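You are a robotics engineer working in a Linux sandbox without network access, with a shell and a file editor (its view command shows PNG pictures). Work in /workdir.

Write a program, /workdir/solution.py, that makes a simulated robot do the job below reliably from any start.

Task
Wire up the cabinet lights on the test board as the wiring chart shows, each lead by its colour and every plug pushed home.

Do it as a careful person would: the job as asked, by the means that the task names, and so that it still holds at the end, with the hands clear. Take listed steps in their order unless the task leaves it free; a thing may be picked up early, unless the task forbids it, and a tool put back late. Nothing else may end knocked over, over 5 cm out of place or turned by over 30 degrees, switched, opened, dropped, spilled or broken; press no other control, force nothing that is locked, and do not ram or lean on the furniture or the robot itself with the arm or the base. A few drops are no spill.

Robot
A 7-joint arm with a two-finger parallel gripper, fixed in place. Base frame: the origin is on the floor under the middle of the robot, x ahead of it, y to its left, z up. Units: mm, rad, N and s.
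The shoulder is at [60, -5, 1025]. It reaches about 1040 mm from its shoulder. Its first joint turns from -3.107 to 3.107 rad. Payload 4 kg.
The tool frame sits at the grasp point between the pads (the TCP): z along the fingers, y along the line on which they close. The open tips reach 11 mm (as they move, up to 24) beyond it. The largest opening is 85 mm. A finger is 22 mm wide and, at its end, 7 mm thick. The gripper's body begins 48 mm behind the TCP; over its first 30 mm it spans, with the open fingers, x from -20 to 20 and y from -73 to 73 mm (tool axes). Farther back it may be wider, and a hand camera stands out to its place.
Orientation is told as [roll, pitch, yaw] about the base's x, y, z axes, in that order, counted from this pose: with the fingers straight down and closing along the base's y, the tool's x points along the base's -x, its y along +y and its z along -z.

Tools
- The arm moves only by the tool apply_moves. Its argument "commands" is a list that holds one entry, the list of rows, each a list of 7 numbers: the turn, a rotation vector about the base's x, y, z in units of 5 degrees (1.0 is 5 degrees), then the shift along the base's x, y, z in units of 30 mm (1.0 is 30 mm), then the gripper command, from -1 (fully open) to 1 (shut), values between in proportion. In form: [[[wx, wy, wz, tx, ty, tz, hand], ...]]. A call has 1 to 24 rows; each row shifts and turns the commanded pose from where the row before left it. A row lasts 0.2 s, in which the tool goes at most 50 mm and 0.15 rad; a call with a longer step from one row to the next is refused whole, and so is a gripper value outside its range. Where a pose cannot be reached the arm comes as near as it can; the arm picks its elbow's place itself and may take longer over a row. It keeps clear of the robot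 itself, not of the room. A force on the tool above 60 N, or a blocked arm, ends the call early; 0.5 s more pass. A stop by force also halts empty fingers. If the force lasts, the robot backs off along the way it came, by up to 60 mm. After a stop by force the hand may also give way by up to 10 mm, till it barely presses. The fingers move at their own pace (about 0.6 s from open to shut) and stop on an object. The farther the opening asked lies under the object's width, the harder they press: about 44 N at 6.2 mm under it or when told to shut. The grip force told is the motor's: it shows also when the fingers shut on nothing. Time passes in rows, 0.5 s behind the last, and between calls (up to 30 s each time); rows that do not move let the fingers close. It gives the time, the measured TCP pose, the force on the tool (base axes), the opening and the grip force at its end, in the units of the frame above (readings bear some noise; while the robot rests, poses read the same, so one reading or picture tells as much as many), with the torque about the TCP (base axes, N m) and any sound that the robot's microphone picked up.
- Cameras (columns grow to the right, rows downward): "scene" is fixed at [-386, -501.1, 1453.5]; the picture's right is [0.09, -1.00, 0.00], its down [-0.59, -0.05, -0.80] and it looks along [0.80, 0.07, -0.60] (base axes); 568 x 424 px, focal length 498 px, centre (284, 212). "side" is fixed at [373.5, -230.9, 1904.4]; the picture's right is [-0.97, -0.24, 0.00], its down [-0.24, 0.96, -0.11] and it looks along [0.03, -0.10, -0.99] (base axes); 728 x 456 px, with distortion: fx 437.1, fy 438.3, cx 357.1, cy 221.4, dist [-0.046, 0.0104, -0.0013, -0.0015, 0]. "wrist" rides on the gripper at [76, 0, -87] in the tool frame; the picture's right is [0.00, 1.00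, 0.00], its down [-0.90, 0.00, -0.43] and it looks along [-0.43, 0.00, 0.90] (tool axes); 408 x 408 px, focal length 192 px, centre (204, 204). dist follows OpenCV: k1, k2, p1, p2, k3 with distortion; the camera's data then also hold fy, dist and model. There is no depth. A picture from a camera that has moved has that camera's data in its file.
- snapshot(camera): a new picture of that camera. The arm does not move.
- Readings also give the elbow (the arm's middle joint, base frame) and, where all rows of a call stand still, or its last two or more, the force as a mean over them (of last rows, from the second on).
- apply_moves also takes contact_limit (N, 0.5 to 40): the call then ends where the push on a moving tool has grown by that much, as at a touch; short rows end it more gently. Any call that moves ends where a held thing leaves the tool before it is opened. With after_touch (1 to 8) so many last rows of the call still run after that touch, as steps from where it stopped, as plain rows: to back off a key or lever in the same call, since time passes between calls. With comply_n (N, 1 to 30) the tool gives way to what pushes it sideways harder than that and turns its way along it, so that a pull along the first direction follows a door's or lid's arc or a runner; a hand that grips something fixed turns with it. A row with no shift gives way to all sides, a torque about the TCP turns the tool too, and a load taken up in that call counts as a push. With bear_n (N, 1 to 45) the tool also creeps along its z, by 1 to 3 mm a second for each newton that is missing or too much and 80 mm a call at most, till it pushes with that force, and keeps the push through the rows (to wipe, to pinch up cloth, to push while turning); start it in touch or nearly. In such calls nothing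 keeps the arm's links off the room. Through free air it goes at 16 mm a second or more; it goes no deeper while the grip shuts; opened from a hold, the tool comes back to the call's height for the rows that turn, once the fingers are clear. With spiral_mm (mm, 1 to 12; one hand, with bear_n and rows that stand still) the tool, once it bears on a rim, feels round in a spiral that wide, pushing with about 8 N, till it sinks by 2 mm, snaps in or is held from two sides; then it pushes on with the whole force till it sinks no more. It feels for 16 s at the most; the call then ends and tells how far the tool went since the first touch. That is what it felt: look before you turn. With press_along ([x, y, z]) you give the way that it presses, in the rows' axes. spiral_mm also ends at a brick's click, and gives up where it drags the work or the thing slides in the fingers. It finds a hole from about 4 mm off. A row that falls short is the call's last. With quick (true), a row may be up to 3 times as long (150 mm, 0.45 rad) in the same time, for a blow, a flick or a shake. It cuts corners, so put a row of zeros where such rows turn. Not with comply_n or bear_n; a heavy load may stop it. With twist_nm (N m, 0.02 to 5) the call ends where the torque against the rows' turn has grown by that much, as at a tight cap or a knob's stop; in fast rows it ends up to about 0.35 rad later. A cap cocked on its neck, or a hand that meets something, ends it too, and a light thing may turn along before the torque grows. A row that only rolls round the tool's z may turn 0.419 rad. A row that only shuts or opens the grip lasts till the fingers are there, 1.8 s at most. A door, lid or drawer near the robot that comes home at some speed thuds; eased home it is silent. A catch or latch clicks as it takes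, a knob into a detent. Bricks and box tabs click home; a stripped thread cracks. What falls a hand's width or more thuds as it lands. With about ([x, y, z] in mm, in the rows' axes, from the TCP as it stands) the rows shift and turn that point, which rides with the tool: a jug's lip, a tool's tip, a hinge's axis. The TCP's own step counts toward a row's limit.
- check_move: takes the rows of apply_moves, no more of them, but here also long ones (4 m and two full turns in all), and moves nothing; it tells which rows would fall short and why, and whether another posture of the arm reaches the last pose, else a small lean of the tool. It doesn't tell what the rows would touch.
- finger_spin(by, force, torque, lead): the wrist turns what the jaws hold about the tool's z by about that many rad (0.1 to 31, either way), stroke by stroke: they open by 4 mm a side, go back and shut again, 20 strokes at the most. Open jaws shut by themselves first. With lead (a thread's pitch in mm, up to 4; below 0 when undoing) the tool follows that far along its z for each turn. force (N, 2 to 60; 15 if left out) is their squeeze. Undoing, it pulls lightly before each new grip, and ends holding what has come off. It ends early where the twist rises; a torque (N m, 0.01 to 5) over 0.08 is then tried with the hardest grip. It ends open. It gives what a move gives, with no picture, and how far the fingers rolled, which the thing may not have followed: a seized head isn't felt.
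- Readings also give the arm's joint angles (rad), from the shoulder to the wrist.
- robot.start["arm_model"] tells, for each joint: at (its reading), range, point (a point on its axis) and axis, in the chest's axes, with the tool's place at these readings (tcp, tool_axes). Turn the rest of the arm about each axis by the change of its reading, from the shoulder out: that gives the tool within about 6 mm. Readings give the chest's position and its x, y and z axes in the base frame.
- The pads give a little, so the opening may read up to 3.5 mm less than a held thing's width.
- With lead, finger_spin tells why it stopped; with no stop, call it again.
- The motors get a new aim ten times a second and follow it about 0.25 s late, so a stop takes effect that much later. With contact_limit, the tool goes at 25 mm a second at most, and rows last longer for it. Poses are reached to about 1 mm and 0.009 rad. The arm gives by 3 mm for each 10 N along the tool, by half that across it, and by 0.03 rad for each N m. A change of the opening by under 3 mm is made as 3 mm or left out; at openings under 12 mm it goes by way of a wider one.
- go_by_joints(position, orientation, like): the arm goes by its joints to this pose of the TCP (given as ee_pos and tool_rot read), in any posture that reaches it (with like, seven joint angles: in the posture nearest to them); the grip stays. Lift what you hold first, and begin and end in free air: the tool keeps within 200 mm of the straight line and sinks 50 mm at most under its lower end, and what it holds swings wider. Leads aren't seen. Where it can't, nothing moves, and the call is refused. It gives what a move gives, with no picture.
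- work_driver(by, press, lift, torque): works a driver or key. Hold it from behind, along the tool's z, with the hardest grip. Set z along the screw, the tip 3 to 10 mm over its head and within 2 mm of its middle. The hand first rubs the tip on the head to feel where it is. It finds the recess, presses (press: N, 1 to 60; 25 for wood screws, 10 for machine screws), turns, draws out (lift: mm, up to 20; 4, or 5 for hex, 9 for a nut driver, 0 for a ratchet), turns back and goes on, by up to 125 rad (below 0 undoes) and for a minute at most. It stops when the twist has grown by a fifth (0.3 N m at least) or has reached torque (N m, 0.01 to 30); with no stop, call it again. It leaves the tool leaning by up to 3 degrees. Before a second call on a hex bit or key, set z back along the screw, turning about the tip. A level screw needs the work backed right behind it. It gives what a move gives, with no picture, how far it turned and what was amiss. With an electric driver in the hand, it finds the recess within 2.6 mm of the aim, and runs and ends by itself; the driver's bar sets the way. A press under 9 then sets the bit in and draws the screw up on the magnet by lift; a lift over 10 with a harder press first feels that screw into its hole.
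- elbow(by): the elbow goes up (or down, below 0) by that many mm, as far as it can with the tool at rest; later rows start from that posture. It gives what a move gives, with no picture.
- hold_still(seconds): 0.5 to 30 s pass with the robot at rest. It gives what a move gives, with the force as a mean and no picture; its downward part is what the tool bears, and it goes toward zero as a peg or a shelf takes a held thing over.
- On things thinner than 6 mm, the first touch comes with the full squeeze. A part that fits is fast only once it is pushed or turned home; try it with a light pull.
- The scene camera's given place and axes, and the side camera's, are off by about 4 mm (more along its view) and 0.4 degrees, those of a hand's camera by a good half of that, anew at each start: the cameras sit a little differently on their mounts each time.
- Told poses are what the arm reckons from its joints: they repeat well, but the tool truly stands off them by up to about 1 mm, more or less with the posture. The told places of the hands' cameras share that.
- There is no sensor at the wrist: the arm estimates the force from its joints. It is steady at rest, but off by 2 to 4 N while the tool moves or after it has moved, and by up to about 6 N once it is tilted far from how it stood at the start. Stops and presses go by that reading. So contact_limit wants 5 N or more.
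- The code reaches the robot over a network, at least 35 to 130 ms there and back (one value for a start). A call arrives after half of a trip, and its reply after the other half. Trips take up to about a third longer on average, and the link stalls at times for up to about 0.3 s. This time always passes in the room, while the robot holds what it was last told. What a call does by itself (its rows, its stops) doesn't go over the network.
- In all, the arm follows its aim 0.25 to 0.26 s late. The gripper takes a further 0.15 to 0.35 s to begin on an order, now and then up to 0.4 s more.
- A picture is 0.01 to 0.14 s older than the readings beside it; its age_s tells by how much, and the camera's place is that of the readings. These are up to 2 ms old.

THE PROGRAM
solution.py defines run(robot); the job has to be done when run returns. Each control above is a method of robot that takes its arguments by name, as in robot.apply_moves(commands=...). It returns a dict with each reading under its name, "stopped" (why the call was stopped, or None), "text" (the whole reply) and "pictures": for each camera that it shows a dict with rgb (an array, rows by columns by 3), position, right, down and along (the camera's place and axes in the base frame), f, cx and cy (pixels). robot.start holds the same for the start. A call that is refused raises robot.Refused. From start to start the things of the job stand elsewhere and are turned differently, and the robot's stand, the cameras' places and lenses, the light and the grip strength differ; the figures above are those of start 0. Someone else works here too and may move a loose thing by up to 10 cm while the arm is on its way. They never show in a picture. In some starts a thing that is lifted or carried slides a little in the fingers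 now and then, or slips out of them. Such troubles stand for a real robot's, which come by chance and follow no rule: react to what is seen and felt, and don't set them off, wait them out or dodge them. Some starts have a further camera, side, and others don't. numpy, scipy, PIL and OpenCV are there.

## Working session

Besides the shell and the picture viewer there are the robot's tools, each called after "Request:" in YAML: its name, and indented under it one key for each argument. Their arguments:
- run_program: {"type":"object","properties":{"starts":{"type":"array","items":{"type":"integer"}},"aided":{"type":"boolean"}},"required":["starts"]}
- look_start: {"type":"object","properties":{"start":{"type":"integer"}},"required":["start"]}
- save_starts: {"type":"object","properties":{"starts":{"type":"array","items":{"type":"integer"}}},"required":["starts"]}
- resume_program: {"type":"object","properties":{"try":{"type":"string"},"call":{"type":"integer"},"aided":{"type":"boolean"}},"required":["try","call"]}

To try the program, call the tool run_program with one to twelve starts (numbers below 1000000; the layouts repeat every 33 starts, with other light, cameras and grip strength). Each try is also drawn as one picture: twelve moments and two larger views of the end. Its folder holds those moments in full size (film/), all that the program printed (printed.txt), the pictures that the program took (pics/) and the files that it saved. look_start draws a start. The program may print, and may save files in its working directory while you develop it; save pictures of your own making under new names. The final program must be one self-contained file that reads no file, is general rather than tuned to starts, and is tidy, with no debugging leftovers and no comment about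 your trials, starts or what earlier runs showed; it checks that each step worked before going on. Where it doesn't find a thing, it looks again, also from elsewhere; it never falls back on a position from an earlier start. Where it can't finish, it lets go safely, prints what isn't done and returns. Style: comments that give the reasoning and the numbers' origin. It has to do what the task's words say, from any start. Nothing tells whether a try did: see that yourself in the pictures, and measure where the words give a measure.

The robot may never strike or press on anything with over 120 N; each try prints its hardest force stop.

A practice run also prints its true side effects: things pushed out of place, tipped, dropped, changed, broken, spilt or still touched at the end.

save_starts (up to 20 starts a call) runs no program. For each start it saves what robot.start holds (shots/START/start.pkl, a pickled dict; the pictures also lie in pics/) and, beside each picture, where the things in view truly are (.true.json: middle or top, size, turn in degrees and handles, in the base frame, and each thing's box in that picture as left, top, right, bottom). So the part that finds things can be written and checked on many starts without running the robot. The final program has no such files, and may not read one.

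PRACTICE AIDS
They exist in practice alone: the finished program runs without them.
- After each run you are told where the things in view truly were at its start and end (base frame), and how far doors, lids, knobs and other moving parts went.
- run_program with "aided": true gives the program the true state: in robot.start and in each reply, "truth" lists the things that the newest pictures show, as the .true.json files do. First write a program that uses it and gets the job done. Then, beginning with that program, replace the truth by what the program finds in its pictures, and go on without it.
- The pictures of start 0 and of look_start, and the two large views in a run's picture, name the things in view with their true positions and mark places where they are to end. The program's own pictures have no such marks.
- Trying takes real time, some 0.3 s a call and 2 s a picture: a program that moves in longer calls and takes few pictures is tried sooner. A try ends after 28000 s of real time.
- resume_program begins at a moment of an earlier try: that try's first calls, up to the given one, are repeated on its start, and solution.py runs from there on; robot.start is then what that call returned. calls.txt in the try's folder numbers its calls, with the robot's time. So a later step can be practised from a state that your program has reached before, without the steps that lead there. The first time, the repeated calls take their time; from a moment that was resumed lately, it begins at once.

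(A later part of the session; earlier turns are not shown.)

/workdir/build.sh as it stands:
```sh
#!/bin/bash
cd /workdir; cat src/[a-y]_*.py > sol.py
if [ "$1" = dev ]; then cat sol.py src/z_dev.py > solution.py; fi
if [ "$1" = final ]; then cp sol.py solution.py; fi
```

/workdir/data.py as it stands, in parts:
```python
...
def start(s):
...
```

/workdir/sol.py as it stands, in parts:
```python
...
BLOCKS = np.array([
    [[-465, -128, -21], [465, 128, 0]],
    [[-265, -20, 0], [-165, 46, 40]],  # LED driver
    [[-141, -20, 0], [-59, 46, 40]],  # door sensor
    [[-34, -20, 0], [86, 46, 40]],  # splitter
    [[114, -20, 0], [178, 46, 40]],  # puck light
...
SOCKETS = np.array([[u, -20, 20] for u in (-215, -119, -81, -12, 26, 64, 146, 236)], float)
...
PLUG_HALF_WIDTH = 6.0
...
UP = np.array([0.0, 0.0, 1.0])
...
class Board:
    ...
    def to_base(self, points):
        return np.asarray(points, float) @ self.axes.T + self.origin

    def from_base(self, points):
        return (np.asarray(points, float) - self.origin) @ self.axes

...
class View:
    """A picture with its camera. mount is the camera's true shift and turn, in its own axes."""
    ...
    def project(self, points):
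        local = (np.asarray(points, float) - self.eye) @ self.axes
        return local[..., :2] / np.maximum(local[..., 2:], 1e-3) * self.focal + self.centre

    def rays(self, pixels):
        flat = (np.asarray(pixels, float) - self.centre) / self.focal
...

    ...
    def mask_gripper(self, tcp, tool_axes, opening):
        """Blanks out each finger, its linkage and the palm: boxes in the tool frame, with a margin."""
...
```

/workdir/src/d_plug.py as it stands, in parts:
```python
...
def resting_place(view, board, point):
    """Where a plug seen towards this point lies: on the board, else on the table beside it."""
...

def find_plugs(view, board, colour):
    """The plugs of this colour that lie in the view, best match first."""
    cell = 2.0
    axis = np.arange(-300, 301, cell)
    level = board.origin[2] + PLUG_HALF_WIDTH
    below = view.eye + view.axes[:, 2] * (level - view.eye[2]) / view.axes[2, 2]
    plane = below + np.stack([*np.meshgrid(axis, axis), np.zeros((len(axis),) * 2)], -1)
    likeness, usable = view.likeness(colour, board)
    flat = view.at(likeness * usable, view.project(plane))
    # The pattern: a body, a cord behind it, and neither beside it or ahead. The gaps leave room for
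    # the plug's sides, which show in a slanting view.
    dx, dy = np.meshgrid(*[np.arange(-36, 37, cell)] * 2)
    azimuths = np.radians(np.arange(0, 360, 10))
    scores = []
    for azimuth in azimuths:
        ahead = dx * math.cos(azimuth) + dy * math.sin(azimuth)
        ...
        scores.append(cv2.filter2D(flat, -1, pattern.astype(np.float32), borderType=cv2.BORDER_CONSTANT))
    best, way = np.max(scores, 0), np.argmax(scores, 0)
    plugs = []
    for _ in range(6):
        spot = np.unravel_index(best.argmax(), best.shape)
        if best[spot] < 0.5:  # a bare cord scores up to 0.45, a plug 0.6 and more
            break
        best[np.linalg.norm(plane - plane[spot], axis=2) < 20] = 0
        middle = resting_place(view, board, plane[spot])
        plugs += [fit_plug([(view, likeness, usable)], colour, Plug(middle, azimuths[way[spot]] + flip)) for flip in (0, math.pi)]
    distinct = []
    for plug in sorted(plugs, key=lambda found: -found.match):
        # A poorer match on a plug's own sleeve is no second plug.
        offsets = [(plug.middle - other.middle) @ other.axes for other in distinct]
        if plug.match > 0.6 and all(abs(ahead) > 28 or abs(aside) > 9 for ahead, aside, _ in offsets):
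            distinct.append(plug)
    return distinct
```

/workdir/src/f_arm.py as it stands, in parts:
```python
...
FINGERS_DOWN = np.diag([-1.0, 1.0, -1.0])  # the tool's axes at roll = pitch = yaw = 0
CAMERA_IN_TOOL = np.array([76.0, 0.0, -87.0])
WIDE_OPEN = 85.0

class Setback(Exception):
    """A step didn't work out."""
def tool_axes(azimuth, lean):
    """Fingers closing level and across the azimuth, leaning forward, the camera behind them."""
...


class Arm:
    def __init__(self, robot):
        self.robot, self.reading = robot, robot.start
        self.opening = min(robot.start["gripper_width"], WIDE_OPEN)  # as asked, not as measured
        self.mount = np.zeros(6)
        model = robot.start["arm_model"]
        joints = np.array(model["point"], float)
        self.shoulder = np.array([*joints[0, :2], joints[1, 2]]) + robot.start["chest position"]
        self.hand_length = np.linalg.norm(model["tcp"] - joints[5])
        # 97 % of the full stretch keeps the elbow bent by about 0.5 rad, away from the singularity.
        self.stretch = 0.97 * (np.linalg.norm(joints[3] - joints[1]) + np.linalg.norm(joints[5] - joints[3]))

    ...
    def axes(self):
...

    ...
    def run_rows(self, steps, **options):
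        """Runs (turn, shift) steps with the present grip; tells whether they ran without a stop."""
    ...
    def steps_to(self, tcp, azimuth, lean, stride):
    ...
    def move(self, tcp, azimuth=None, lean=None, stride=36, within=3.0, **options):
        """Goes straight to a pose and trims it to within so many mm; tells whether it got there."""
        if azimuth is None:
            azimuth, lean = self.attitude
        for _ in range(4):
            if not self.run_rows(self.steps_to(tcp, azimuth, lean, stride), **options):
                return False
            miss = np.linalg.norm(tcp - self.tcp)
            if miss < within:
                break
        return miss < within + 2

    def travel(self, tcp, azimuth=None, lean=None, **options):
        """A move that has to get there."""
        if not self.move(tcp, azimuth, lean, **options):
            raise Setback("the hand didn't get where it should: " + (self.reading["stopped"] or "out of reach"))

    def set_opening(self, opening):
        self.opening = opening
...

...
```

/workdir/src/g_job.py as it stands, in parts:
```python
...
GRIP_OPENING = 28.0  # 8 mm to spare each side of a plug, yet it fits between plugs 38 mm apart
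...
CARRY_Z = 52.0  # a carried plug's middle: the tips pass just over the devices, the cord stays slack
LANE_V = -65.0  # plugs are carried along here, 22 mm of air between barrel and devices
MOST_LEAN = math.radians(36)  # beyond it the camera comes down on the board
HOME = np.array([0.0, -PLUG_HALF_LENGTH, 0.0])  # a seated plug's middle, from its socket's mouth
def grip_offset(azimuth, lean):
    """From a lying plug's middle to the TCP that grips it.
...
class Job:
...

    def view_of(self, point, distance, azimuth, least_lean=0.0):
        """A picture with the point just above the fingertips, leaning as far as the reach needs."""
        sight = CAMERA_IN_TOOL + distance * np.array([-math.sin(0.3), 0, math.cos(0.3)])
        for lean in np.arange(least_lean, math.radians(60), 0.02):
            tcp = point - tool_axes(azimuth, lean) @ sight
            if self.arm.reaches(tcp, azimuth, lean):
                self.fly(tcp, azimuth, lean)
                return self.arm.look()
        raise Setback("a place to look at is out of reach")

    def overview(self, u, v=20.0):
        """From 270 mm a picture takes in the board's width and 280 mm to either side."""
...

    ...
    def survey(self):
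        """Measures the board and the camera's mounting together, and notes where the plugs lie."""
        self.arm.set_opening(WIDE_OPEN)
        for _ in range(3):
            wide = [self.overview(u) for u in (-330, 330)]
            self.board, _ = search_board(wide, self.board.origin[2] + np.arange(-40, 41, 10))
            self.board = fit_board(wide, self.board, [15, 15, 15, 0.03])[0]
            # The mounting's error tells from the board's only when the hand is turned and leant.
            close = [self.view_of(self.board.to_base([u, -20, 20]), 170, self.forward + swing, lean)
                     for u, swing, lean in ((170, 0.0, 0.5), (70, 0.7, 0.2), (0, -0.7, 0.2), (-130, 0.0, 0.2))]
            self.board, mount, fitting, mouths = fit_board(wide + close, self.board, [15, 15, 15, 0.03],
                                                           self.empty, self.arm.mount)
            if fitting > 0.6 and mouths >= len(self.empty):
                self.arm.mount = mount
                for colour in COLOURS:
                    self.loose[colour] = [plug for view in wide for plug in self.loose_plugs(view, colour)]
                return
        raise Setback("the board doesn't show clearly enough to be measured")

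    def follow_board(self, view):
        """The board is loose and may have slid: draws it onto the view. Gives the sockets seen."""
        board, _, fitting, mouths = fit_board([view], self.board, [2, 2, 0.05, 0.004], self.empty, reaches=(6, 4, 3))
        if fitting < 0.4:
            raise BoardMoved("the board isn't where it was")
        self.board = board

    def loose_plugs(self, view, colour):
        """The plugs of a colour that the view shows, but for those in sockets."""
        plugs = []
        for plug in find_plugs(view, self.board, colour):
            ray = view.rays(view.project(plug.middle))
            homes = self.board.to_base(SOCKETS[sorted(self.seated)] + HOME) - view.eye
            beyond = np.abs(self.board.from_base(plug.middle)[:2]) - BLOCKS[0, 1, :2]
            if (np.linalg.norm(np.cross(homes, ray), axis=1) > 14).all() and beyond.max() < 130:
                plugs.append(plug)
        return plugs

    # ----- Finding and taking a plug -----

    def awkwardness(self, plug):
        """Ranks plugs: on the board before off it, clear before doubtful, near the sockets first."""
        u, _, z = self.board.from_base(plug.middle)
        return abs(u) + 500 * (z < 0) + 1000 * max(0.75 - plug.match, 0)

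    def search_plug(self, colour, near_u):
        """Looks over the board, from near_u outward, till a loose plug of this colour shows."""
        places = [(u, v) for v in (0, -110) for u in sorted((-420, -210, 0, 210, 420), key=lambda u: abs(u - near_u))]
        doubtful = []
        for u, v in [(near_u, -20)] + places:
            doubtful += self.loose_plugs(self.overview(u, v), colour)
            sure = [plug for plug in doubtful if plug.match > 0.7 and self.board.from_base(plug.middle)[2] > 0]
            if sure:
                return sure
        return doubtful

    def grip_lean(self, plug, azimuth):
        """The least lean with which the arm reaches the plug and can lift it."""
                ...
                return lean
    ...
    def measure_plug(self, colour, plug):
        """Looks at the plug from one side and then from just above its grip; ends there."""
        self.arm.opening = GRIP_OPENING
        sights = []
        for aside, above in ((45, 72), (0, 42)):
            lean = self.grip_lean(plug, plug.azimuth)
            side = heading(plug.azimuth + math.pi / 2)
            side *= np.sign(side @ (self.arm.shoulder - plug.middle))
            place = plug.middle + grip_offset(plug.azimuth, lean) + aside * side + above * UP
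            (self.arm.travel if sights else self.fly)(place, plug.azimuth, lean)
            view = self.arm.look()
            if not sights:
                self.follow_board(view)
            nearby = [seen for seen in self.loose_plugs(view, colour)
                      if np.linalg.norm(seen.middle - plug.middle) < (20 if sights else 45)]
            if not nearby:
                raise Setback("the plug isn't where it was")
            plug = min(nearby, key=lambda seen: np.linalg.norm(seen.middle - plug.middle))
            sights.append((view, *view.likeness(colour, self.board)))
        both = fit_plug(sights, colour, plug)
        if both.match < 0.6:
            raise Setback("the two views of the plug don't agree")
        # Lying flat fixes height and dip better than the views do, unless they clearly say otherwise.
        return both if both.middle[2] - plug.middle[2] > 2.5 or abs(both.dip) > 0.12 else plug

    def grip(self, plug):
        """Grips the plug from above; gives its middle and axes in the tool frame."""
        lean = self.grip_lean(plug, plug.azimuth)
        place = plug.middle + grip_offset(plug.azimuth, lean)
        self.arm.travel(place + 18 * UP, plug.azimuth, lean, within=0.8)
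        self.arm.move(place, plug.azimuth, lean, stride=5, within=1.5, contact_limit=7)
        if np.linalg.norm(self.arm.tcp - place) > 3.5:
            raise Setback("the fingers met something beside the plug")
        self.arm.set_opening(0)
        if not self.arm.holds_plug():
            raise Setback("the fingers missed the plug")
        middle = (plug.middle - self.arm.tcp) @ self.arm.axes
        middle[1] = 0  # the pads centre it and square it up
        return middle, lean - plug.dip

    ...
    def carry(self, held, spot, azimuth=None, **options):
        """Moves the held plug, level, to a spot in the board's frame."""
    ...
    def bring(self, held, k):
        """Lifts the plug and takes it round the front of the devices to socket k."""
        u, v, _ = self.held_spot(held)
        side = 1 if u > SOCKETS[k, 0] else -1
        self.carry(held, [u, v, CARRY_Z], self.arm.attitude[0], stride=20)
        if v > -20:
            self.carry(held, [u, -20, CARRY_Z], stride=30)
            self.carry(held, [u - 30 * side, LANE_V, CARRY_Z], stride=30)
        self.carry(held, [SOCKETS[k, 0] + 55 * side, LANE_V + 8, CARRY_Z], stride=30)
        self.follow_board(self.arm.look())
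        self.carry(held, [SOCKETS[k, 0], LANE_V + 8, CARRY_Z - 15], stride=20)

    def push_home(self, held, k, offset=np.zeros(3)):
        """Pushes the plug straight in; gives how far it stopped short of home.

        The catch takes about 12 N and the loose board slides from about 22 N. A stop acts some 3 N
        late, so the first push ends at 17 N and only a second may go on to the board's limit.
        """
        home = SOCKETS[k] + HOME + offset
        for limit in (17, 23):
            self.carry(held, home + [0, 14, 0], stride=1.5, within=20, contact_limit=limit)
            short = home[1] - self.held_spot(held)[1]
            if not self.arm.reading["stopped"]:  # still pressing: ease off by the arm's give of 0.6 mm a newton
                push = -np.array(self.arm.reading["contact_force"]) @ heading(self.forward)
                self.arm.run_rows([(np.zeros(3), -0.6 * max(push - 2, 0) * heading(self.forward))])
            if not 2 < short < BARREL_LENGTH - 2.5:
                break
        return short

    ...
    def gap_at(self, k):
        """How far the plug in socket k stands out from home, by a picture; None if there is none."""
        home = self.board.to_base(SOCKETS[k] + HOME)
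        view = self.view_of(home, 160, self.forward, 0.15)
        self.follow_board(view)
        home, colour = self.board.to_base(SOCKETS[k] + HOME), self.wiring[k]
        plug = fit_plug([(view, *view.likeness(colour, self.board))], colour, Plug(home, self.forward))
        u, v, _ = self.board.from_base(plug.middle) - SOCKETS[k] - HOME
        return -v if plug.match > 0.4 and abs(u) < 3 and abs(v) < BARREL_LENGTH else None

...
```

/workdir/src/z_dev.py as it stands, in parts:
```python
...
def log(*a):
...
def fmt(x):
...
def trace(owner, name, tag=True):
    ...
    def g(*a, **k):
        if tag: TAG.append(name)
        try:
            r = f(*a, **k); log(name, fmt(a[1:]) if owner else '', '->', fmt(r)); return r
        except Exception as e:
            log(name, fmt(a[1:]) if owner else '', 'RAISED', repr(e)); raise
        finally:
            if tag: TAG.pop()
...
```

View /workdir/v/a.png

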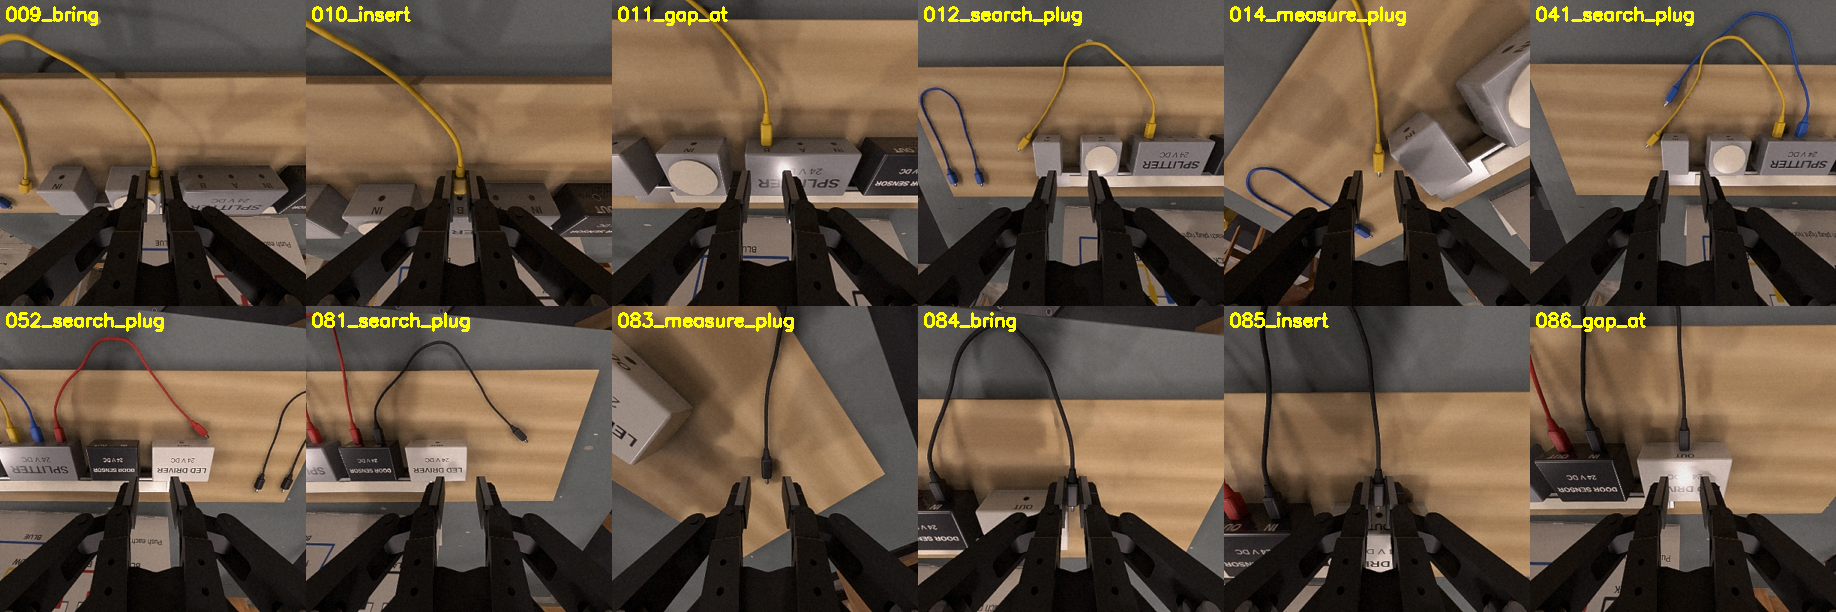

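```bash
cd /workdir; python - <<'EOF'
p='src/f_arm.py'; s=open(p).read()
s=s.replace('''        for _ in range(4):
            if not self.run_rows(self.steps_to(tcp, azimuth, lean, stride), **options):
                return False
            miss = np.linalg.norm(tcp - self.tcp)
            if miss < within:
                break
''','''        for _ in range(3):
            if not self.run_rows(self.steps_to(tcp, azimuth, lean, stride), **options):
                return False
            miss = np.linalg.norm(tcp - self.tcp)
            # Free air reads up to 6 N; more means that something is in the way, and trimming would press on it.
            if miss < within or np.linalg.norm(self.reading["contact_force"]) > 9:
                break
''')
a=s.index("        for _ in range(4):\n            before")
s=s[:a]+'''        for _ in range(4):
            view = View(self.robot.snapshot(camera="wrist")["pictures"]["wrist"], self.mount)
            if np.linalg.norm(view.told_eye - self.tcp - self.axes @ self.camera) < 1.2:
                break
            self.reading = self.robot.hold_still(seconds=0.5)
        view.mask_gripper(self.tcp, self.axes, self.reading["gripper_width"])
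        return view

'''
s=s.replace('CAMERA_IN_TOOL = np.array([76.0, 0.0, -87.0])\n','')
s=s.replace('''        self.mount = np.zeros(6)
''','''        self.camera = (robot.start["pictures"]["wrist"]["position"] - self.tcp) @ self.axes  # in the tool frame
        self.mount = np.zeros(6)
''')
s=s.replace('''"the hand didn't get where it should: " + (self.reading["stopped"] or "out of reach")''','''"the hand didn't get where it should"''')
open(p,'w').write(s)

p='src/d_plug.py'; s=open(p).read()
s=s.replace('''def find_plugs(view, board, colour):
    """The plugs of this colour that lie in the view, best match first."""
    cell = 2.0
    axis = np.arange(-300, 301, cell)
    level = board.origin[2] + PLUG_HALF_WIDTH
    below = view.eye + view.axes[:, 2] * (level - view.eye[2]) / view.axes[2, 2]
    plane = below + np.stack([*np.meshgrid(axis, axis), np.zeros((len(axis),) * 2)], -1)
''','''def find_plugs(view, board, colour, around, radius):
    """The plugs of this colour that the view shows near a point, best match first."""
    cell = 2.0
    axis = np.arange(-radius, radius + 1, cell)
    ray = around - view.eye
    centre = view.eye + ray * (board.origin[2] + PLUG_HALF_WIDTH - view.eye[2]) / ray[2]
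    plane = centre + np.stack([*np.meshgrid(axis, axis), np.zeros((len(axis),) * 2)], -1)
''')
s=s.replace('''        middle = resting_place(view, board, plane[spot])
''','''        middle = resting_place(view, board, plane[spot])
        if (np.abs(board.from_base(middle)[:2]) > BLOCKS[0, 1, :2] + 130).any():
            continue  # farther from the board than a lead is likely to be pushed: the room's clutter
''')
open(p,'w').write(s)

p='src/g_job.py'; s=open(p).read()
s=s.replace('''    def view_of(self, point, distance, azimuth, least_lean=0.0):
        """A picture with the point just above the fingertips, leaning as far as the reach needs."""
        sight = CAMERA_IN_TOOL + distance * np.array([-math.sin(0.3), 0, math.cos(0.3)])
''','''    def view_of(self, point, distance, azimuth, least_lean=0.0, slant=0.3):
        """A picture of a point, leaning as far as the reach needs.

        slant is the sight line's angle to the fingers; 0.3 puts the point just clear of their tips.
        """
        sight = self.arm.camera + distance * np.array([-math.sin(slant), 0, math.cos(slant)])
''')
s=s.replace('''                    self.loose[colour] = [plug for view in wide for plug in self.loose_plugs(view, colour)]
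''','''                    self.loose[colour] = [plug for view, u in zip(wide, (-330, 330))
                                          for plug in self.loose_plugs(view, colour, self.board.to_base([u, 0, 0]))]
''')
s=s.replace("for u in (-330, 330)]\n            self.board, _","for u in (-330, 330)]\n            self.board, _")
s=s.replace("[2, 2, 0.05, 0.004]","[1.5, 1.5, 0.05, 0.002]")
a=s.index("    def loose_plugs("); b=s.index("    # ----- Finding and taking")
s=s[:a]+'''    def loose_plugs(self, view, colour, around, radius=260):
        """The plugs of a colour that the view shows near a point, but for those in sockets."""
        homes = self.board.to_base(SOCKETS[sorted(self.seated)] + HOME) - view.eye
        return [plug for plug in find_plugs(view, self.board, colour, around, radius)
                if (np.linalg.norm(np.cross(homes, view.rays(view.project(plug.middle))), axis=1) > 14).all()]

'''+s[b:]
s=s.replace("self.loose_plugs(self.overview(u, v), colour)","self.loose_plugs(self.overview(u, v), colour, self.board.to_base([u, v, 0]))")
s=s.replace("self.loose_plugs(view, colour)\n","self.loose_plugs(view, colour, plug.middle, 80)\n")
s=s.replace("abs(both.dip) > 0.12","abs(both.dip) > 0.15")
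a=s.index("    def grip(self, plug):"); b=s.index("        self.arm.set_opening(0)")
s=s[:a]+'''    def has_room(self, tcp, azimuth, lean, opening):
        """Whether the hand can come down to this pose past the board, the devices and seated plugs."""
        gap = opening / 2
        outline = np.array([(x, y * side, z) for side in (1, -1) for x, y, z in
                            [(x, y, z) for x in (-11, -4, 4, 11) for y in (gap, gap + 9) for z in (23, 4, -15)]  # finger
                            + [(x, gap + y, -22) for x in (-11, 11) for y in (15, 30)]  # its knuckle
                            + [(x, y, -72) for x in (60, 95) for y in (0, 25)]])  # the camera
        points = self.board.from_base(tcp + outline @ tool_axes(azimuth, lean).T)[:, None]
        plugs = [SOCKETS[k] + [[-6, -36, -6], [6, 0, 6]] for k in self.seated]
        blocks = np.array([*BLOCKS, *plugs])
        beside = ((points[..., :2] < blocks[:, 0, :2] - 2) | (points[..., :2] > blocks[:, 1, :2] + 2)).any(2)
        return (beside | (points[..., 2] > blocks[:, 1, 2])).all()

    def grip(self, plug):
        """Grips the plug from above; gives its middle in the tool frame and the lean that holds it level."""
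        least = self.grip_lean(plug, plug.azimuth)
        # 18 mm still leaves 3 mm each side of a plug that is known to about 1.
        choices = [(opening, lean) for lean in np.arange(least, MOST_LEAN, 0.15) for opening in (GRIP_OPENING, 22, 18)
                   if self.has_room(plug.middle + grip_offset(plug.azimuth, lean), plug.azimuth, lean, opening)]
        if not choices:
            raise Setback("there is no room for the fingers beside the plug")
        opening, lean = choices[0]
        place = plug.middle + grip_offset(plug.azimuth, lean)
        if opening != self.arm.opening:
            self.arm.set_opening(opening)
        self.arm.travel(place + 42 * UP, plug.azimuth, lean, within=0.8)
        self.arm.move(place, plug.azimuth, lean, stride=5, within=1.5, contact_limit=7)
        if np.linalg.norm(self.arm.tcp - place) > 3.5:
            raise Setback("the fingers met something beside the plug")
'''+s[b:]
s=s.replace('''        self.carry(held, [SOCKETS[k, 0] + 55 * side, LANE_V + 8, CARRY_Z], stride=30)
''','''            if not any(self.wiring[other] == self.wiring[k] for other in self.seated):
                # Drawn along by its own length, the lead's other plug follows out in front of the devices.
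                beyond = u - LEAD_LENGTH * side
                if (SOCKETS[k, 0] - beyond) * side > 0:
                    self.carry(held, [beyond, LANE_V, CARRY_Z], stride=30)
                    side = -side
        self.carry(held, [SOCKETS[k, 0] + 55 * side, LANE_V + 8, CARRY_Z], stride=30)
''')
s=s.replace("LANE_V = -65.0  # plugs are carried along here, 22 mm","LEAD_LENGTH = 340.0\nLANE_V = -70.0  # plugs are carried along here, 27 mm").replace("LANE_V + 8","LANE_V + 13")
s=s.replace("view = self.view_of(home, 160, self.forward, 0.15)","view = self.view_of(home, 155, self.forward, slant=-0.1)")
s=s.replace("for limit in (17, 23):","for limit in (19, 24):")
open(p,'w').write(s)
p='src/z_dev.py'; s=open(p).read()
s=s.replace("log(name, fmt(a[1:]) if owner else '', '->', fmt(r))","log(name, fmt(a[1:]) if owner and name in('connect','search_plug','grip','gap_at') else '', '->', fmt(r))")
open(p,'w').write(s)
EOF
./build.sh dev; python -c "import solution"
```

```text
(no output)
```

Request:
run_program:
  starts: [20,21,22,23,12,31]
  aided: true

```text
start 20: the program ran to its end; ended at 306 s after 196 calls; force stops 0; side effects: none; picture: runs/012_start20/film.png
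truly, at the start (base frame, mm): black lead middle [632.0, -57.0, 763.0]; black plug middle [726.0, -105.0, 767.0], turned -133.0 degrees; black plug middle [688.0, -147.0, 767.0], turned -133.0 degrees; red lead middle [571.0, -123.0, 763.0]; red plug middle [665.0, -172.0, 767.0], turned -133.0 degrees; red plug middle [627.0, -213.0, 767.0], turned -133.0 degrees; blue lead middle [69.0, -667.0, 763.0]; blue plug middle [163.0, -715.0, 767.0], turned -133.0 degrees; blue plug middle [125.0, -757.0, 767.0], turned -133.0 degrees; yellow lead middle [130.0, -601.0, 763.0]; yellow plug middle [224.0, -649.0, 767.0], turned -133.0 degrees; yellow plug middle [186.0, -690.0, 767.0], turned -133.0 degrees
truly, at the end (base frame, mm): black lead middle [391.0, -168.0, 760.0]; black plug middle [494.0, -202.0, 781.0], turned -133.0 degrees; black plug middle [429.0, -272.0, 781.0], turned -133.0 degrees; red lead middle [307.0, -258.0, 761.0]; red plug middle [403.0, -300.0, 781.0], turned -133.0 degrees; red plug middle [356.0, -351.0, 781.0], turned -133.0 degrees; blue lead middle [197.0, -397.0, 764.0]; blue plug middle [330.0, -379.0, 781.0], turned -132.0 degrees; blue plug middle [188.0, -533.0, 781.0], turned -133.0 degrees; yellow lead middle [207.0, -378.0, 767.0]; yellow plug middle [249.0, -467.0, 781.0], turned -133.0 degrees; yellow plug middle [305.0, -407.0, 781.0], turned -132.0 degrees; light test board middle [373.0, -382.0, 772.0], turned -133.0 degrees; wiring chart middle [560.0, -631.0, 877.0], turned -147.0 degrees
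sim 305.7 calls 196 pics 50 real 582

start 21: the program ran to its end; ended at 491 s after 324 calls; force stops 0; side effects: none; picture: runs/012_start21/film.png
truly, at the start (base frame, mm): black lead middle [663.0, -81.0, 763.0]; black plug middle [748.0, -143.0, 767.0], turned -141.0 degrees; black plug middle [705.0, -178.0, 767.0], turned -141.0 degrees; red lead middle [592.0, -137.0, 763.0]; red plug middle [678.0, -199.0, 767.0], turned -141.0 degrees; red plug middle [634.0, -234.0, 767.0], turned -141.0 degrees; blue lead middle [15.0, -600.0, 763.0]; blue plug middle [101.0, -662.0, 767.0], turned -141.0 degrees; blue plug middle [57.0, -697.0, 767.0], turned -141.0 degrees; yellow lead middle [85.0, -544.0, 763.0]; yellow plug middle [171.0, -606.0, 767.0], turned -141.0 degrees; yellow plug middle [127.0, -641.0, 767.0], turned -141.0 degrees; light test board middle [358.0, -364.0, 772.0], turned -141.0 degrees
truly, at the end (base frame, mm): black lead middle [397.0, -169.0, 763.0]; black plug middle [430.0, -264.0, 781.0], turned -142.0 degrees; black plug middle [501.0, -189.0, 768.0], turned -118.0 degrees; red lead middle [312.0, -230.0, 762.0]; red plug middle [400.0, -287.0, 781.0], turned -142.0 degrees; red plug middle [346.0, -331.0, 781.0], turned -141.0 degrees; blue lead middle [181.0, -352.0, 767.0]; blue plug middle [317.0, -355.0, 781.0], turned -141.0 degrees; blue plug middle [153.0, -486.0, 781.0], turned -142.0 degrees; yellow lead middle [192.0, -327.0, 761.0]; yellow plug middle [287.0, -378.0, 781.0], turned -141.0 degrees; yellow plug middle [223.0, -429.0, 781.0], turned -141.0 degrees; light test board middle [358.0, -364.0, 772.0], turned -141.0 degrees; wiring chart middle [565.0, -560.0, 877.0], turned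 -129.0 degrees
black plug, sensor IN: the plug isn't where it was
black plug, sensor IN: there is no room for the fingers beside the plug
black plug, sensor IN: the plug isn't where it was
black plug, sensor IN: there is no room for the fingers beside the plug
black plug, sensor IN: there is no room for the fingers beside the plug
black plug, sensor IN: the plug isn't where it was
red plug, sensor OUT: the fingers met something beside the plug
red plug, sensor OUT: the fingers met something beside the plug
red plug, sensor OUT: the fingers met something beside the plug
red plug, sensor OUT: the fingers met something beside the plug
red plug, sensor OUT: the fingers met something beside the plug
sim 490.6 calls 324 pics 93 real 880

start 22: the program ran to its end; ended at 392 s after 266 calls; force stops 0; side effects: none; picture: runs/012_start22/film.png
truly, at the start (base frame, mm): black lead middle [619.0, -182.0, 763.0]; black plug middle [706.0, -241.0, 767.0], turned -140.0 degrees; black plug middle [663.0, -278.0, 767.0], turned -140.0 degrees; red lead middle [550.0, -240.0, 763.0]; red plug middle [638.0, -300.0, 767.0], turned -140.0 degrees; red plug middle [595.0, -336.0, 767.0], turned -140.0 degrees; blue lead middle [-14.0, -720.0, 763.0]; blue plug middle [74.0, -779.0, 767.0], turned -140.0 degrees; blue plug middle [31.0, -815.0, 767.0], turned -140.0 degrees; yellow lead middle [55.0, -661.0, 763.0]; yellow plug middle [142.0, -721.0, 767.0], turned -140.0 degrees; yellow plug middle [100.0, -757.0, 767.0], turned -140.0 degrees; light test board middle [322.0, -474.0, 772.0], turned -140.0 degrees
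truly, at the end (base frame, mm): black lead middle [366.0, -263.0, 761.0]; black plug middle [464.0, -309.0, 781.0], turned -139.0 degrees; black plug middle [391.0, -371.0, 781.0], turned -139.0 degrees; red lead middle [272.0, -342.0, 761.0]; red plug middle [362.0, -396.0, 781.0], turned -140.0 degrees; red plug middle [310.0, -441.0, 781.0], turned -139.0 degrees; blue lead middle [185.0, -411.0, 764.0]; blue plug middle [223.0, -491.0, 767.0], turned -155.0 degrees; blue plug middle [281.0, -465.0, 781.0], turned -139.0 degrees; yellow lead middle [158.0, -440.0, 761.0]; yellow plug middle [252.0, -490.0, 781.0], turned -140.0 degrees; yellow plug middle [189.0, -543.0, 781.0], turned -140.0 degrees; wiring chart middle [580.0, -607.0, 877.0], turned -142.0 degrees; light test board middle [322.0, -474.0, 772.0], turned -140.0 degrees
blue plug, splitter A: the board isn't where it was
blue plug, bar light IN: there is no room for the fingers beside the plug
blue plug, bar light IN: there is no room for the fingers beside the plug
blue plug, bar light IN: there is no room for the fingers beside the plug
blue plug, bar light IN: there is no room for the fingers beside the plug
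blue plug, bar light IN: there is no room for the fingers beside the plug
blue plug, bar light IN: there is no room for the fingers beside the plug
blue plug, bar light IN: there is no room for the fingers beside the plug
blue plug, bar light IN: there is no room for the fingers beside the plug
black plug, driver OUT: the board isn't where it was
Not done: the blue plug in bar light IN
sim 392.4 calls 266 pics 76 real 695

start 23: the program ran to its end; ended at 1275 s after 657 calls; force stops 0; side effects: none; picture: runs/012_start23/film.png
truly, at the start (base frame, mm): black lead middle [443.0, 246.0, 763.0]; black plug middle [545.0, 272.0, 767.0], turned -91.0 degrees; black plug middle [544.0, 216.0, 767.0], turned -91.0 degrees; red lead middle [441.0, 156.0, 763.0]; red plug middle [544.0, 182.0, 767.0], turned -91.0 degrees; red plug middle [543.0, 126.0, 767.0], turned -91.0 degrees; blue lead middle [430.0, -584.0, 763.0]; blue plug middle [532.0, -558.0, 767.0], turned -91.0 degrees; blue plug middle [531.0, -614.0, 767.0], turned -91.0 degrees; yellow lead middle [431.0, -494.0, 763.0]; yellow plug middle [533.0, -468.0, 767.0], turned -91.0 degrees; yellow plug middle [533.0, -524.0, 767.0], turned -91.0 degrees; light test board middle [466.0, -170.0, 772.0], turned -91.0 degrees
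truly, at the end (base frame, mm): black lead middle [322.0, 8.0, 755.0]; black plug middle [324.0, 108.0, 746.0], turned -34.0 degrees; black plug middle [437.0, 46.0, 781.0], turned -91.0 degrees; red lead middle [337.0, -73.0, 761.0]; red plug middle [409.0, 52.0, 767.0], turned -45.0 degrees; red plug middle [433.0, -157.0, 781.0], turned -91.0 degrees; blue lead middle [345.0, -299.0, 765.0]; blue plug middle [433.0, -195.0, 781.0], turned -91.0 degrees; blue plug middle [429.0, -405.0, 781.0], turned -91.0 degrees; yellow lead middle [313.0, -200.0, 751.0]; yellow plug middle [432.0, -233.0, 781.0], turned -91.0 degrees; yellow plug middle [317.0, -298.0, 746.0], turned -146.0 degrees; light test board middle [467.0, -170.0, 772.0], turned -91.0 degrees
yellow plug, puck light IN: there is no room for the fingers beside the plug
yellow plug, puck light IN: there is no room for the fingers beside the plug
yellow plug, puck light IN: there is no room for the fingers beside the plug
yellow plug, puck light IN: there is no room for the fingers beside the plug
yellow plug, puck light IN: the board isn't where it was
yellow plug, puck light IN: there is no room for the fingers beside the plug
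yellow plug, puck light IN: there is no room for the fingers beside the plug
yellow plug, puck light IN: there is no room for the fingers beside the plug
black plug, sensor IN: the plug isn't where it was
black plug, sensor IN: the plug isn't where it was
black plug, sensor IN: the plug isn't where it was
black plug, sensor IN: the board isn't where it was
black plug, sensor IN: the plug isn't where it was
black plug, sensor IN: the plug isn't where it was
black plug, sensor IN: the plug isn't where it was
black plug, sensor IN: the plug isn't where it was
red plug, sensor OUT: there is no room for the fingers beside the plug
red plug, sensor OUT: there is no room for the fingers beside the plug
red plug, sensor OUT: there is no room for the fingers beside the plug
red plug, sensor OUT: there is no room for the fingers beside the plug
red plug, sensor OUT: there is no room for the fingers beside the plug
red plug, sensor OUT: there is no room for the fingers beside the plug
red plug, sensor OUT: there is no room for the fingers beside the plug
red plug, sensor OUT: there is no room for the fingers beside the plug
Not done: the black plug in sensor IN
Not done: the red plug in sensor OUT
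Not done: the yellow plug in puck light IN
sim 1274.5 calls 657 pics 262 real 1554

start 12: the program ran to its end; ended at 917 s after 537 calls; force stops 0; side effects: none; picture: runs/012_start12/film.png
truly, at the start (base frame, mm): black lead middle [19.0, 706.0, 763.0]; black plug middle [76.0, 795.0, 767.0], turned -48.0 degrees; black plug middle [114.0, 754.0, 767.0], turned -48.0 degrees; red lead middle [79.0, 639.0, 763.0]; red plug middle [136.0, 728.0, 767.0], turned -48.0 degrees; red plug middle [174.0, 687.0, 767.0], turned -48.0 degrees; blue lead middle [573.0, 89.0, 763.0]; blue plug middle [630.0, 177.0, 767.0], turned -48.0 degrees; blue plug middle [668.0, 136.0, 767.0], turned -48.0 degrees; yellow lead middle [513.0, 155.0, 763.0]; yellow plug middle [570.0, 244.0, 767.0], turned -48.0 degrees; yellow plug middle [608.0, 203.0, 767.0], turned -48.0 degrees; light test board middle [319.0, 418.0, 772.0], turned -48.0 degrees; wiring chart middle [585.0, 546.0, 877.0], turned -57.0 degrees
truly, at the end (base frame, mm): black lead middle [141.0, 403.0, 757.0]; black plug middle [214.0, 484.0, 781.0], turned -48.0 degrees; black plug middle [233.0, 432.0, 768.0], turned -47.0 degrees; red lead middle [184.0, 371.0, 760.0]; red plug middle [240.0, 456.0, 781.0], turned -48.0 degrees; red plug middle [286.0, 404.0, 781.0], turned -48.0 degrees; blue lead middle [318.0, 240.0, 765.0]; blue plug middle [311.0, 376.0, 781.0], turned -48.0 degrees; blue plug middle [451.0, 220.0, 781.0], turned -49.0 degrees; yellow lead middle [227.0, 292.0, 752.0]; yellow plug middle [337.0, 348.0, 781.0], turned -48.0 degrees; yellow plug middle [298.0, 223.0, 746.0], turned -104.0 degrees; light test board middle [319.0, 418.0, 772.0], turned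 -48.0 degrees; wiring chart middle [585.0, 546.0, 877.0], turned -57.0 degrees
yellow plug, puck light IN: there is no room for the fingers beside the plug
yellow plug, puck light IN: there is no room for the fingers beside the plug
yellow plug, puck light IN: there is no room for the fingers beside the plug
yellow plug, puck light IN: there is no room for the fingers beside the plug
yellow plug, puck light IN: there is no room for the fingers beside the plug
yellow plug, puck light IN: there is no room for the fingers beside the plug
yellow plug, puck light IN: there is no room for the fingers beside the plug
yellow plug, puck light IN: there is no room for the fingers beside the plug
red plug, sensor OUT: the board isn't where it was
red plug, sensor OUT: the board isn't where it was
black plug, sensor IN: the board isn't where it was
black plug, sensor IN: the board isn't where it was
black plug, driver OUT: there is no room for the fingers beside the plug
black plug, driver OUT: there is no room for the fingers beside the plug
black plug, driver OUT: there is no room for the fingers beside the plug
black plug, driver OUT: there is no room for the fingers beside the plug
black plug, driver OUT: there is no room for the fingers beside the plug
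black plug, driver OUT: there is no room for the fingers beside the plug
black plug, driver OUT: there is no room for the fingers beside the plug
black plug, driver OUT: there is no room for the fingers beside the plug
Not done: the black plug in driver OUT
Not done: the yellow plug in puck light IN
sim 917.0 calls 537 pics 204 real 1277

start 31: the program ran to its end; ended at 367 s after 237 calls; force stops 0; side effects: none; picture: runs/012_start31/film.png
truly, at the start (base frame, mm): black lead middle [717.0, -111.0, 763.0]; black plug middle [815.0, -152.0, 767.0], turned -128.0 degrees; black plug middle [780.0, -196.0, 767.0], turned -128.0 degrees; red lead middle [661.0, -181.0, 763.0]; red plug middle [759.0, -223.0, 767.0], turned -128.0 degrees; red plug middle [724.0, -267.0, 767.0], turned -128.0 degrees; blue lead middle [202.0, -762.0, 763.0]; blue plug middle [299.0, -803.0, 767.0], turned -128.0 degrees; blue plug middle [265.0, -847.0, 767.0], turned -128.0 degrees; yellow lead middle [258.0, -691.0, 763.0]; yellow plug middle [355.0, -732.0, 767.0], turned -128.0 degrees; yellow plug middle [320.0, -776.0, 767.0], turned -128.0 degrees; light test board middle [483.0, -455.0, 772.0], turned -128.0 degrees
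truly, at the end (base frame, mm): black lead middle [485.0, -240.0, 761.0]; black plug middle [591.0, -266.0, 781.0], turned -128.0 degrees; black plug middle [531.0, -341.0, 781.0], turned -128.0 degrees; red lead middle [409.0, -336.0, 761.0]; red plug middle [508.0, -371.0, 781.0], turned -128.0 degrees; red plug middle [465.0, -425.0, 781.0], turned -128.0 degrees; blue lead middle [307.0, -455.0, 759.0]; blue plug middle [441.0, -454.0, 780.0], turned -129.0 degrees; blue plug middle [268.0, -596.0, 767.0], turned -178.0 degrees; yellow lead middle [322.0, -458.0, 763.0]; yellow plug middle [367.0, -549.0, 781.0], turned -129.0 degrees; yellow plug middle [418.0, -485.0, 781.0], turned -128.0 degrees; light test board middle [484.0, -455.0, 772.0], turned -128.0 degrees; wiring chart middle [693.0, -653.0, 877.0], turned -131.0 degrees
truly, parts that move: laser bracket slides from 0 (shut) to 160 (open) mm: -0 at the start, -0 to -0 on the way, -0 at the end; laser pole crank turns from 0 (shut) to 2880 (open) degrees: -0 at the start, -0 to -0 on the way, -0 at the end
yellow plug, splitter B: the board isn't where it was
blue plug, bar light IN: the hand didn't get where it should
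blue plug, bar light IN: the hand didn't get where it should
blue plug, bar light IN: the hand didn't get where it should
blue plug, bar light IN: the hand didn't get where it should
blue plug, bar light IN: the hand didn't get where it should
blue plug, bar light IN: the hand didn't get where it should
blue plug, bar light IN: the hand didn't get where it should
blue plug, bar light IN: the hand didn't get where it should
black plug, driver OUT: the board isn't where it was
Not done: the blue plug in bar light IN
sim 366.5 calls 237 pics 51 real 588
```

```bash
cd /workdir; cat > lg.sh <<'EOF'
#!/bin/bash
grep -E "^(search_plug|push_home|gap_at|connect|grip|measure_plug|bring|insert|lay_down|tow|fetch|relocate|check_grip|read_wiring)" runs/$1/log.txt | sed -E 's/ RAISED (Setback|BoardMoved)/ !/; s/ dip-?0 / /g; s/ tilt90//g; s/ +/ /g; s/Plug\(//g' | grep -vE "^(bring|insert|measure_plug) .*->" | cut -c1-${2:-130} | awk '!s[substr($0,1,22)]++ || /^push|^gap/'
EOF
chmod +x lg.sh; for s in 20 21 22 23 12 31; do echo == $s; ./lg.sh 012_start$s 110 | grep -E "^(search_plug|measure|bring|gap_at.*None)|!" | awk '!s[substr($0,1,36)]++' | head -14; done
```

```text
== 20
search_plug (yellow, 194.38) -> ([ 180.6 -105.1 6. ] az-66 m0.91) err[-1.6 -1.6 -1.9] -0)
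search_plug (blue, 220.5) -> ([241.9 -89.6 6. ] az-45 m0.87) err[-1.5 -1.4 -1.8] 0)
search_plug (red, -168.52) -> ([-168.1 -97.2 6. ] az51 m0.88) err[-1.4 1.3 -1.8] -0)
search_plug (black, -317.05) -> ([-257.5 -91.8 6. ] az47 m0.79) err[-1.1 1.5 -1.8] 0)
== 21
search_plug (yellow, 194.41) -> ([150.2 -92. 6. ] az-28 m0.88) err[-1.7 0.4 -1.7] 0)
search_plug (blue, 220.64) -> ([241.9 -83.3 6. ] az-45 m0.84) err[-1.3 -0.2 -1.7] -0)
search_plug (black, -155.67) -> ([-283.3 -113.4 6. ] az33 m0.75) err[-1.4 -0. -1.7] 1)
measure_plug (black, [-283. -113.2 6. ] az33 m0.75) err[-1.4 -0. -1.7] 1) !("the plug isn't where it was")
grip ([-285.1 -110.3 2.8] az34 dip10 m0.78) err[ 3. 0.5 -4.5] 2) !('there is no room for the fingers beside th
grip ([-284.6 -110.7 3. ] az34 dip11 m0.78) err[ 2.7 0.2 -4.3] 2) !('there is no room for the fingers beside t
grip ([-284.8 -110.6 3.2] az34 dip9 m0.78) err[ 2.6 0.2 -4.2] 2) !('there is no room for the fingers beside th
search_plug (red, -168.61) -> ([-226.5 -78. 6. ] az42 m0.90) err[-0.4 0.6 -1.8] 1 tilt89)
grip ([-228.7 -78.1 6. ] az42 m0.91) err[-0.4 0.4 -1.8] -1 tilt89) !('the fingers met something beside the plu
grip ([-226.7 -81.1 6. ] az43 m0.92) err[-1. -0. -1.8] -0) !('the fingers met something beside the plug')
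grip ([-226.5 -81.9 6. ] az44 m0.91) err[-0.9 0.3 -1.8] 0) !('the fingers met something beside the plug')
grip ([-225.2 -82.1 6. ] az44 m0.93) err[ 0.2 0.3 -1.8] 0) !('the fingers met something beside the plug')
grip ([-225. -83.3 6. ] az44 m0.92) err[-0.2 -0.3 -1.8] -0) !('the fingers met something beside the plug')
== 22
search_plug (yellow, 194.84) -> ([163.3 -89.2 6. ] az-32 m0.88) err[ 0.4 -0.4 -1.2] 0)
bring (([-1.07 0. 22.77], 0.32), 4) !("the board isn't where it was")
search_plug (blue, 416.28) -> ([240.6 -79.7 6. ] az-29 m0.81) err[ 0.9 0. -1.2] 3)
search_plug (blue, 221.14) -> ([ 86.3 -51.6 6. ] az-15 m0.88) err[ 0.2 0. -1.1] 1 tilt88)
grip ([ 86.6 -50.7 6. ] az-15 m0.88) err[ 0.5 -0.6 -1.1] 1 tilt88) !('there is no room for the fingers beside 
grip ([ 87. -50.5 6. ] az-15 m0.87) err[ 0.6 -0.6 -1.1] 2 tilt88) !('there is no room for the fingers beside t
grip ([ 86.2 -50.7 6. ] az-15 m0.88) err[ 0.4 -0.2 -1.1] 2 tilt88) !('there is no room for the fingers beside 
grip ([ 86.6 -50.4 6. ] az-16 m0.89) err[ 0.7 -0.6 -1.1] 1 tilt88) !('there is no room for the fingers beside 
grip ([ 86.4 -50.4 6. ] az-15 m0.87) err[ 0.6 -0.3 -1.1] 2 tilt88) !('there is no room for the fingers beside 
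grip ([ 86.5 -50.7 6. ] az-15 m0.87) err[ 0.5 -0.5 -1. ] 2 tilt88) !('there is no room for the fingers beside 
grip ([ 86.7 -50.7 6. ] az-15 m0.87) err[ 0.4 -0.1 -1. ] 2 tilt88) !('there is no room for the fingers beside 
grip ([ 86.8 -50.4 6. ] az-15 m0.87) err[ 0.7 -0.5 -1.1] 2 tilt88) !('there is no room for the fingers beside 
search_plug (red, -168.54) -> ([-136.8 -100.4 6. ] az40 m0.90) err[-0.5 -0.9 -1.1] -0)
search_plug (black, -267.13) -> ([-262. -79.5 6. ] az41 m0.82) err[-0.5 -0.2 -1.1] -1)
== 23
search_plug (yellow, 194.81) -> ([ 129.9 -147.9 -15. ] az-55 m0.89) err[-0.4 -0.3 -0.4] 0, [ 129.5 -147.7 -15.
grip ([ 129.3 -148.5 -15. ] az-54 m0.89) err[-0.9 0.2 -0.4] 1) !('there is no room for the fingers beside the 
grip ([ 129.5 -148.3 -15. ] az-54 m0.90) err[-1.1 0.2 -0.4] 1) !('there is no room for the fingers beside the 
grip ([ 129.1 -148.1 -15. ] az-54 m0.89) err[-1. 0.3 -0.4] 1) !('there is no room for the fingers beside the p
grip ([ 129.6 -148.3 -15. ] az-54 m0.90) err[-0.9 0.1 -0.4] 1) !('there is no room for the fingers beside the 
measure_plug (yellow, [ 129.9 -148.4 -15. ] az-55 m0.89) err[-0.8 -0.2 -0.4] -0) !("the board isn't where it w
grip ([ 129.5 -148.6 -15. ] az-54 m0.89) err[-1.1 0.2 -0.4] 1) !('there is no room for the fingers beside the 
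grip ([ 129.7 -148.2 -15. ] az-54 m0.90) err[-0.9 0.3 -0.4] 1) !('there is no room for the fingers beside the 
search_plug (blue, 220.88) -> ([243.5 -88.2 6. ] az-46 m0.84) err[-0.3 -1. -0.4] 0)
search_plug (black, -124.0) -> ([-270.5 -145.5 -15. ] az49 m0.75) err[-1.1 -1.6 -0.4] 0, [-134. -198.1 -15. ] 
measure_plug (black, [ 19.9 -182.5 -15. ] az89 m0.73) err[109.9 34.3 -0.4] 145) !("the plug isn't where it was
search_plug (red, -168.33) -> ([-219.3 -60.7 6. ] az46 m0.83) err[-1.1 -1.1 -0.4] -0)
grip ([-220.4 -60.9 6. ] az46 m0.81) err[-0.7 -1.2 -0.4] -0) !('there is no room for the fingers beside the pl
grip ([-220.3 -60.7 6. ] az46 m0.79) err[-0.7 -1.1 -0.4] -0) !('there is no room for the fingers beside the pl
== 12
search_plug (yellow, 194.2) -> ([ 124.6 -146.8 -15. ] az-55 m0.84) err[-0.2 0. -1.3] 0, [ 124.4 -147.4 -15. ] 
grip ([ 124.2 -147.5 -15. ] az-54 m0.88) err[-0.5 0.5 -1.3] 1) !('there is no room for the fingers beside the 
grip ([ 124.2 -147.9 -15. ] az-54 m0.88) err[-0.7 0.4 -1.3] 1) !('there is no room for the fingers beside the 
grip ([ 124.2 -147.3 -15. ] az-54 m0.88) err[-0.4 0.7 -1.3] 1) !('there is no room for the fingers beside the 
grip ([ 124.1 -147.6 -15. ] az-53 m0.87) err[-0.6 0.7 -1.3] 2) !('there is no room for the fingers beside the 
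grip ([ 124.1 -147.8 -15. ] az-53 m0.88) err[-0.3 0.9 -1.3] 2) !('there is no room for the fingers beside the 
grip ([ 123.9 -147.9 -15. ] az-54 m0.88) err[-0.5 0.7 -1.3] 1) !('there is no room for the fingers beside the 
grip ([ 123.7 -148.2 -15. ] az-54 m0.88) err[-0.6 0.7 -1.3] 1) !('there is no room for the fingers beside the 
search_plug (blue, 220.52) -> ([243.9 -85.1 6. ] az-45 m0.84) err[-0.7 0.1 -1.3] -0)
search_plug (red, -168.58) -> ([-164.4 -94.8 6. ] az50 m0.91) err[-0.3 0.3 -1.3] -0)
measure_plug (red, [-164.4 -94.8 6. ] az50 m0.91) err[-0.3 0.3 -1.3] -0) !("the board isn't where it was")
bring (([-1.88 0. 22.29], 0.22), 1) !("the board isn't where it was")
search_plug (black, -415.11) -> ([-242.2 -98.6 6. ] az47 m0.84) err[-1.2 -0.4 -1.3] -0 tilt91)
measure_plug (black, [-242.2 -98.6 6. ] az47 m0.84) err[-1.2 -0.4 -1.3] -0 tilt91) !("the board isn't where it
== 31
bring (([-2.35 0. 22.35], 0.3), 5) !("the board isn't where it was")
search_plug (yellow, 324.83) -> ([ 136.3 -104.2 6. ] az-43 m0.89) err[-1.8 -0.5 -0.3] 2)
search_plug (yellow, 194.42) -> ([ 15. -47.3 6. ] az-3 m0.85) err[ 0.4 0.5 -0.3] -0 tilt88)
search_plug (blue, 220.6) !("the hand didn't get where it should")
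search_plug (red, -168.56) -> ([-134.7 -105.1 6. ] az41 m0.90) err[ 0.1 -0.2 -0.3] -1)
search_plug (black, -280.11) -> ([-245.8 -96.9 6. ] az38 m0.82) err[ 0.3 0.9 -0.3] 0)
measure_plug (black, [-245.8 -96.9 6. ] az38 m0.82) err[ 0.3 0.9 -0.3] 0) !("the board isn't where it was")
```

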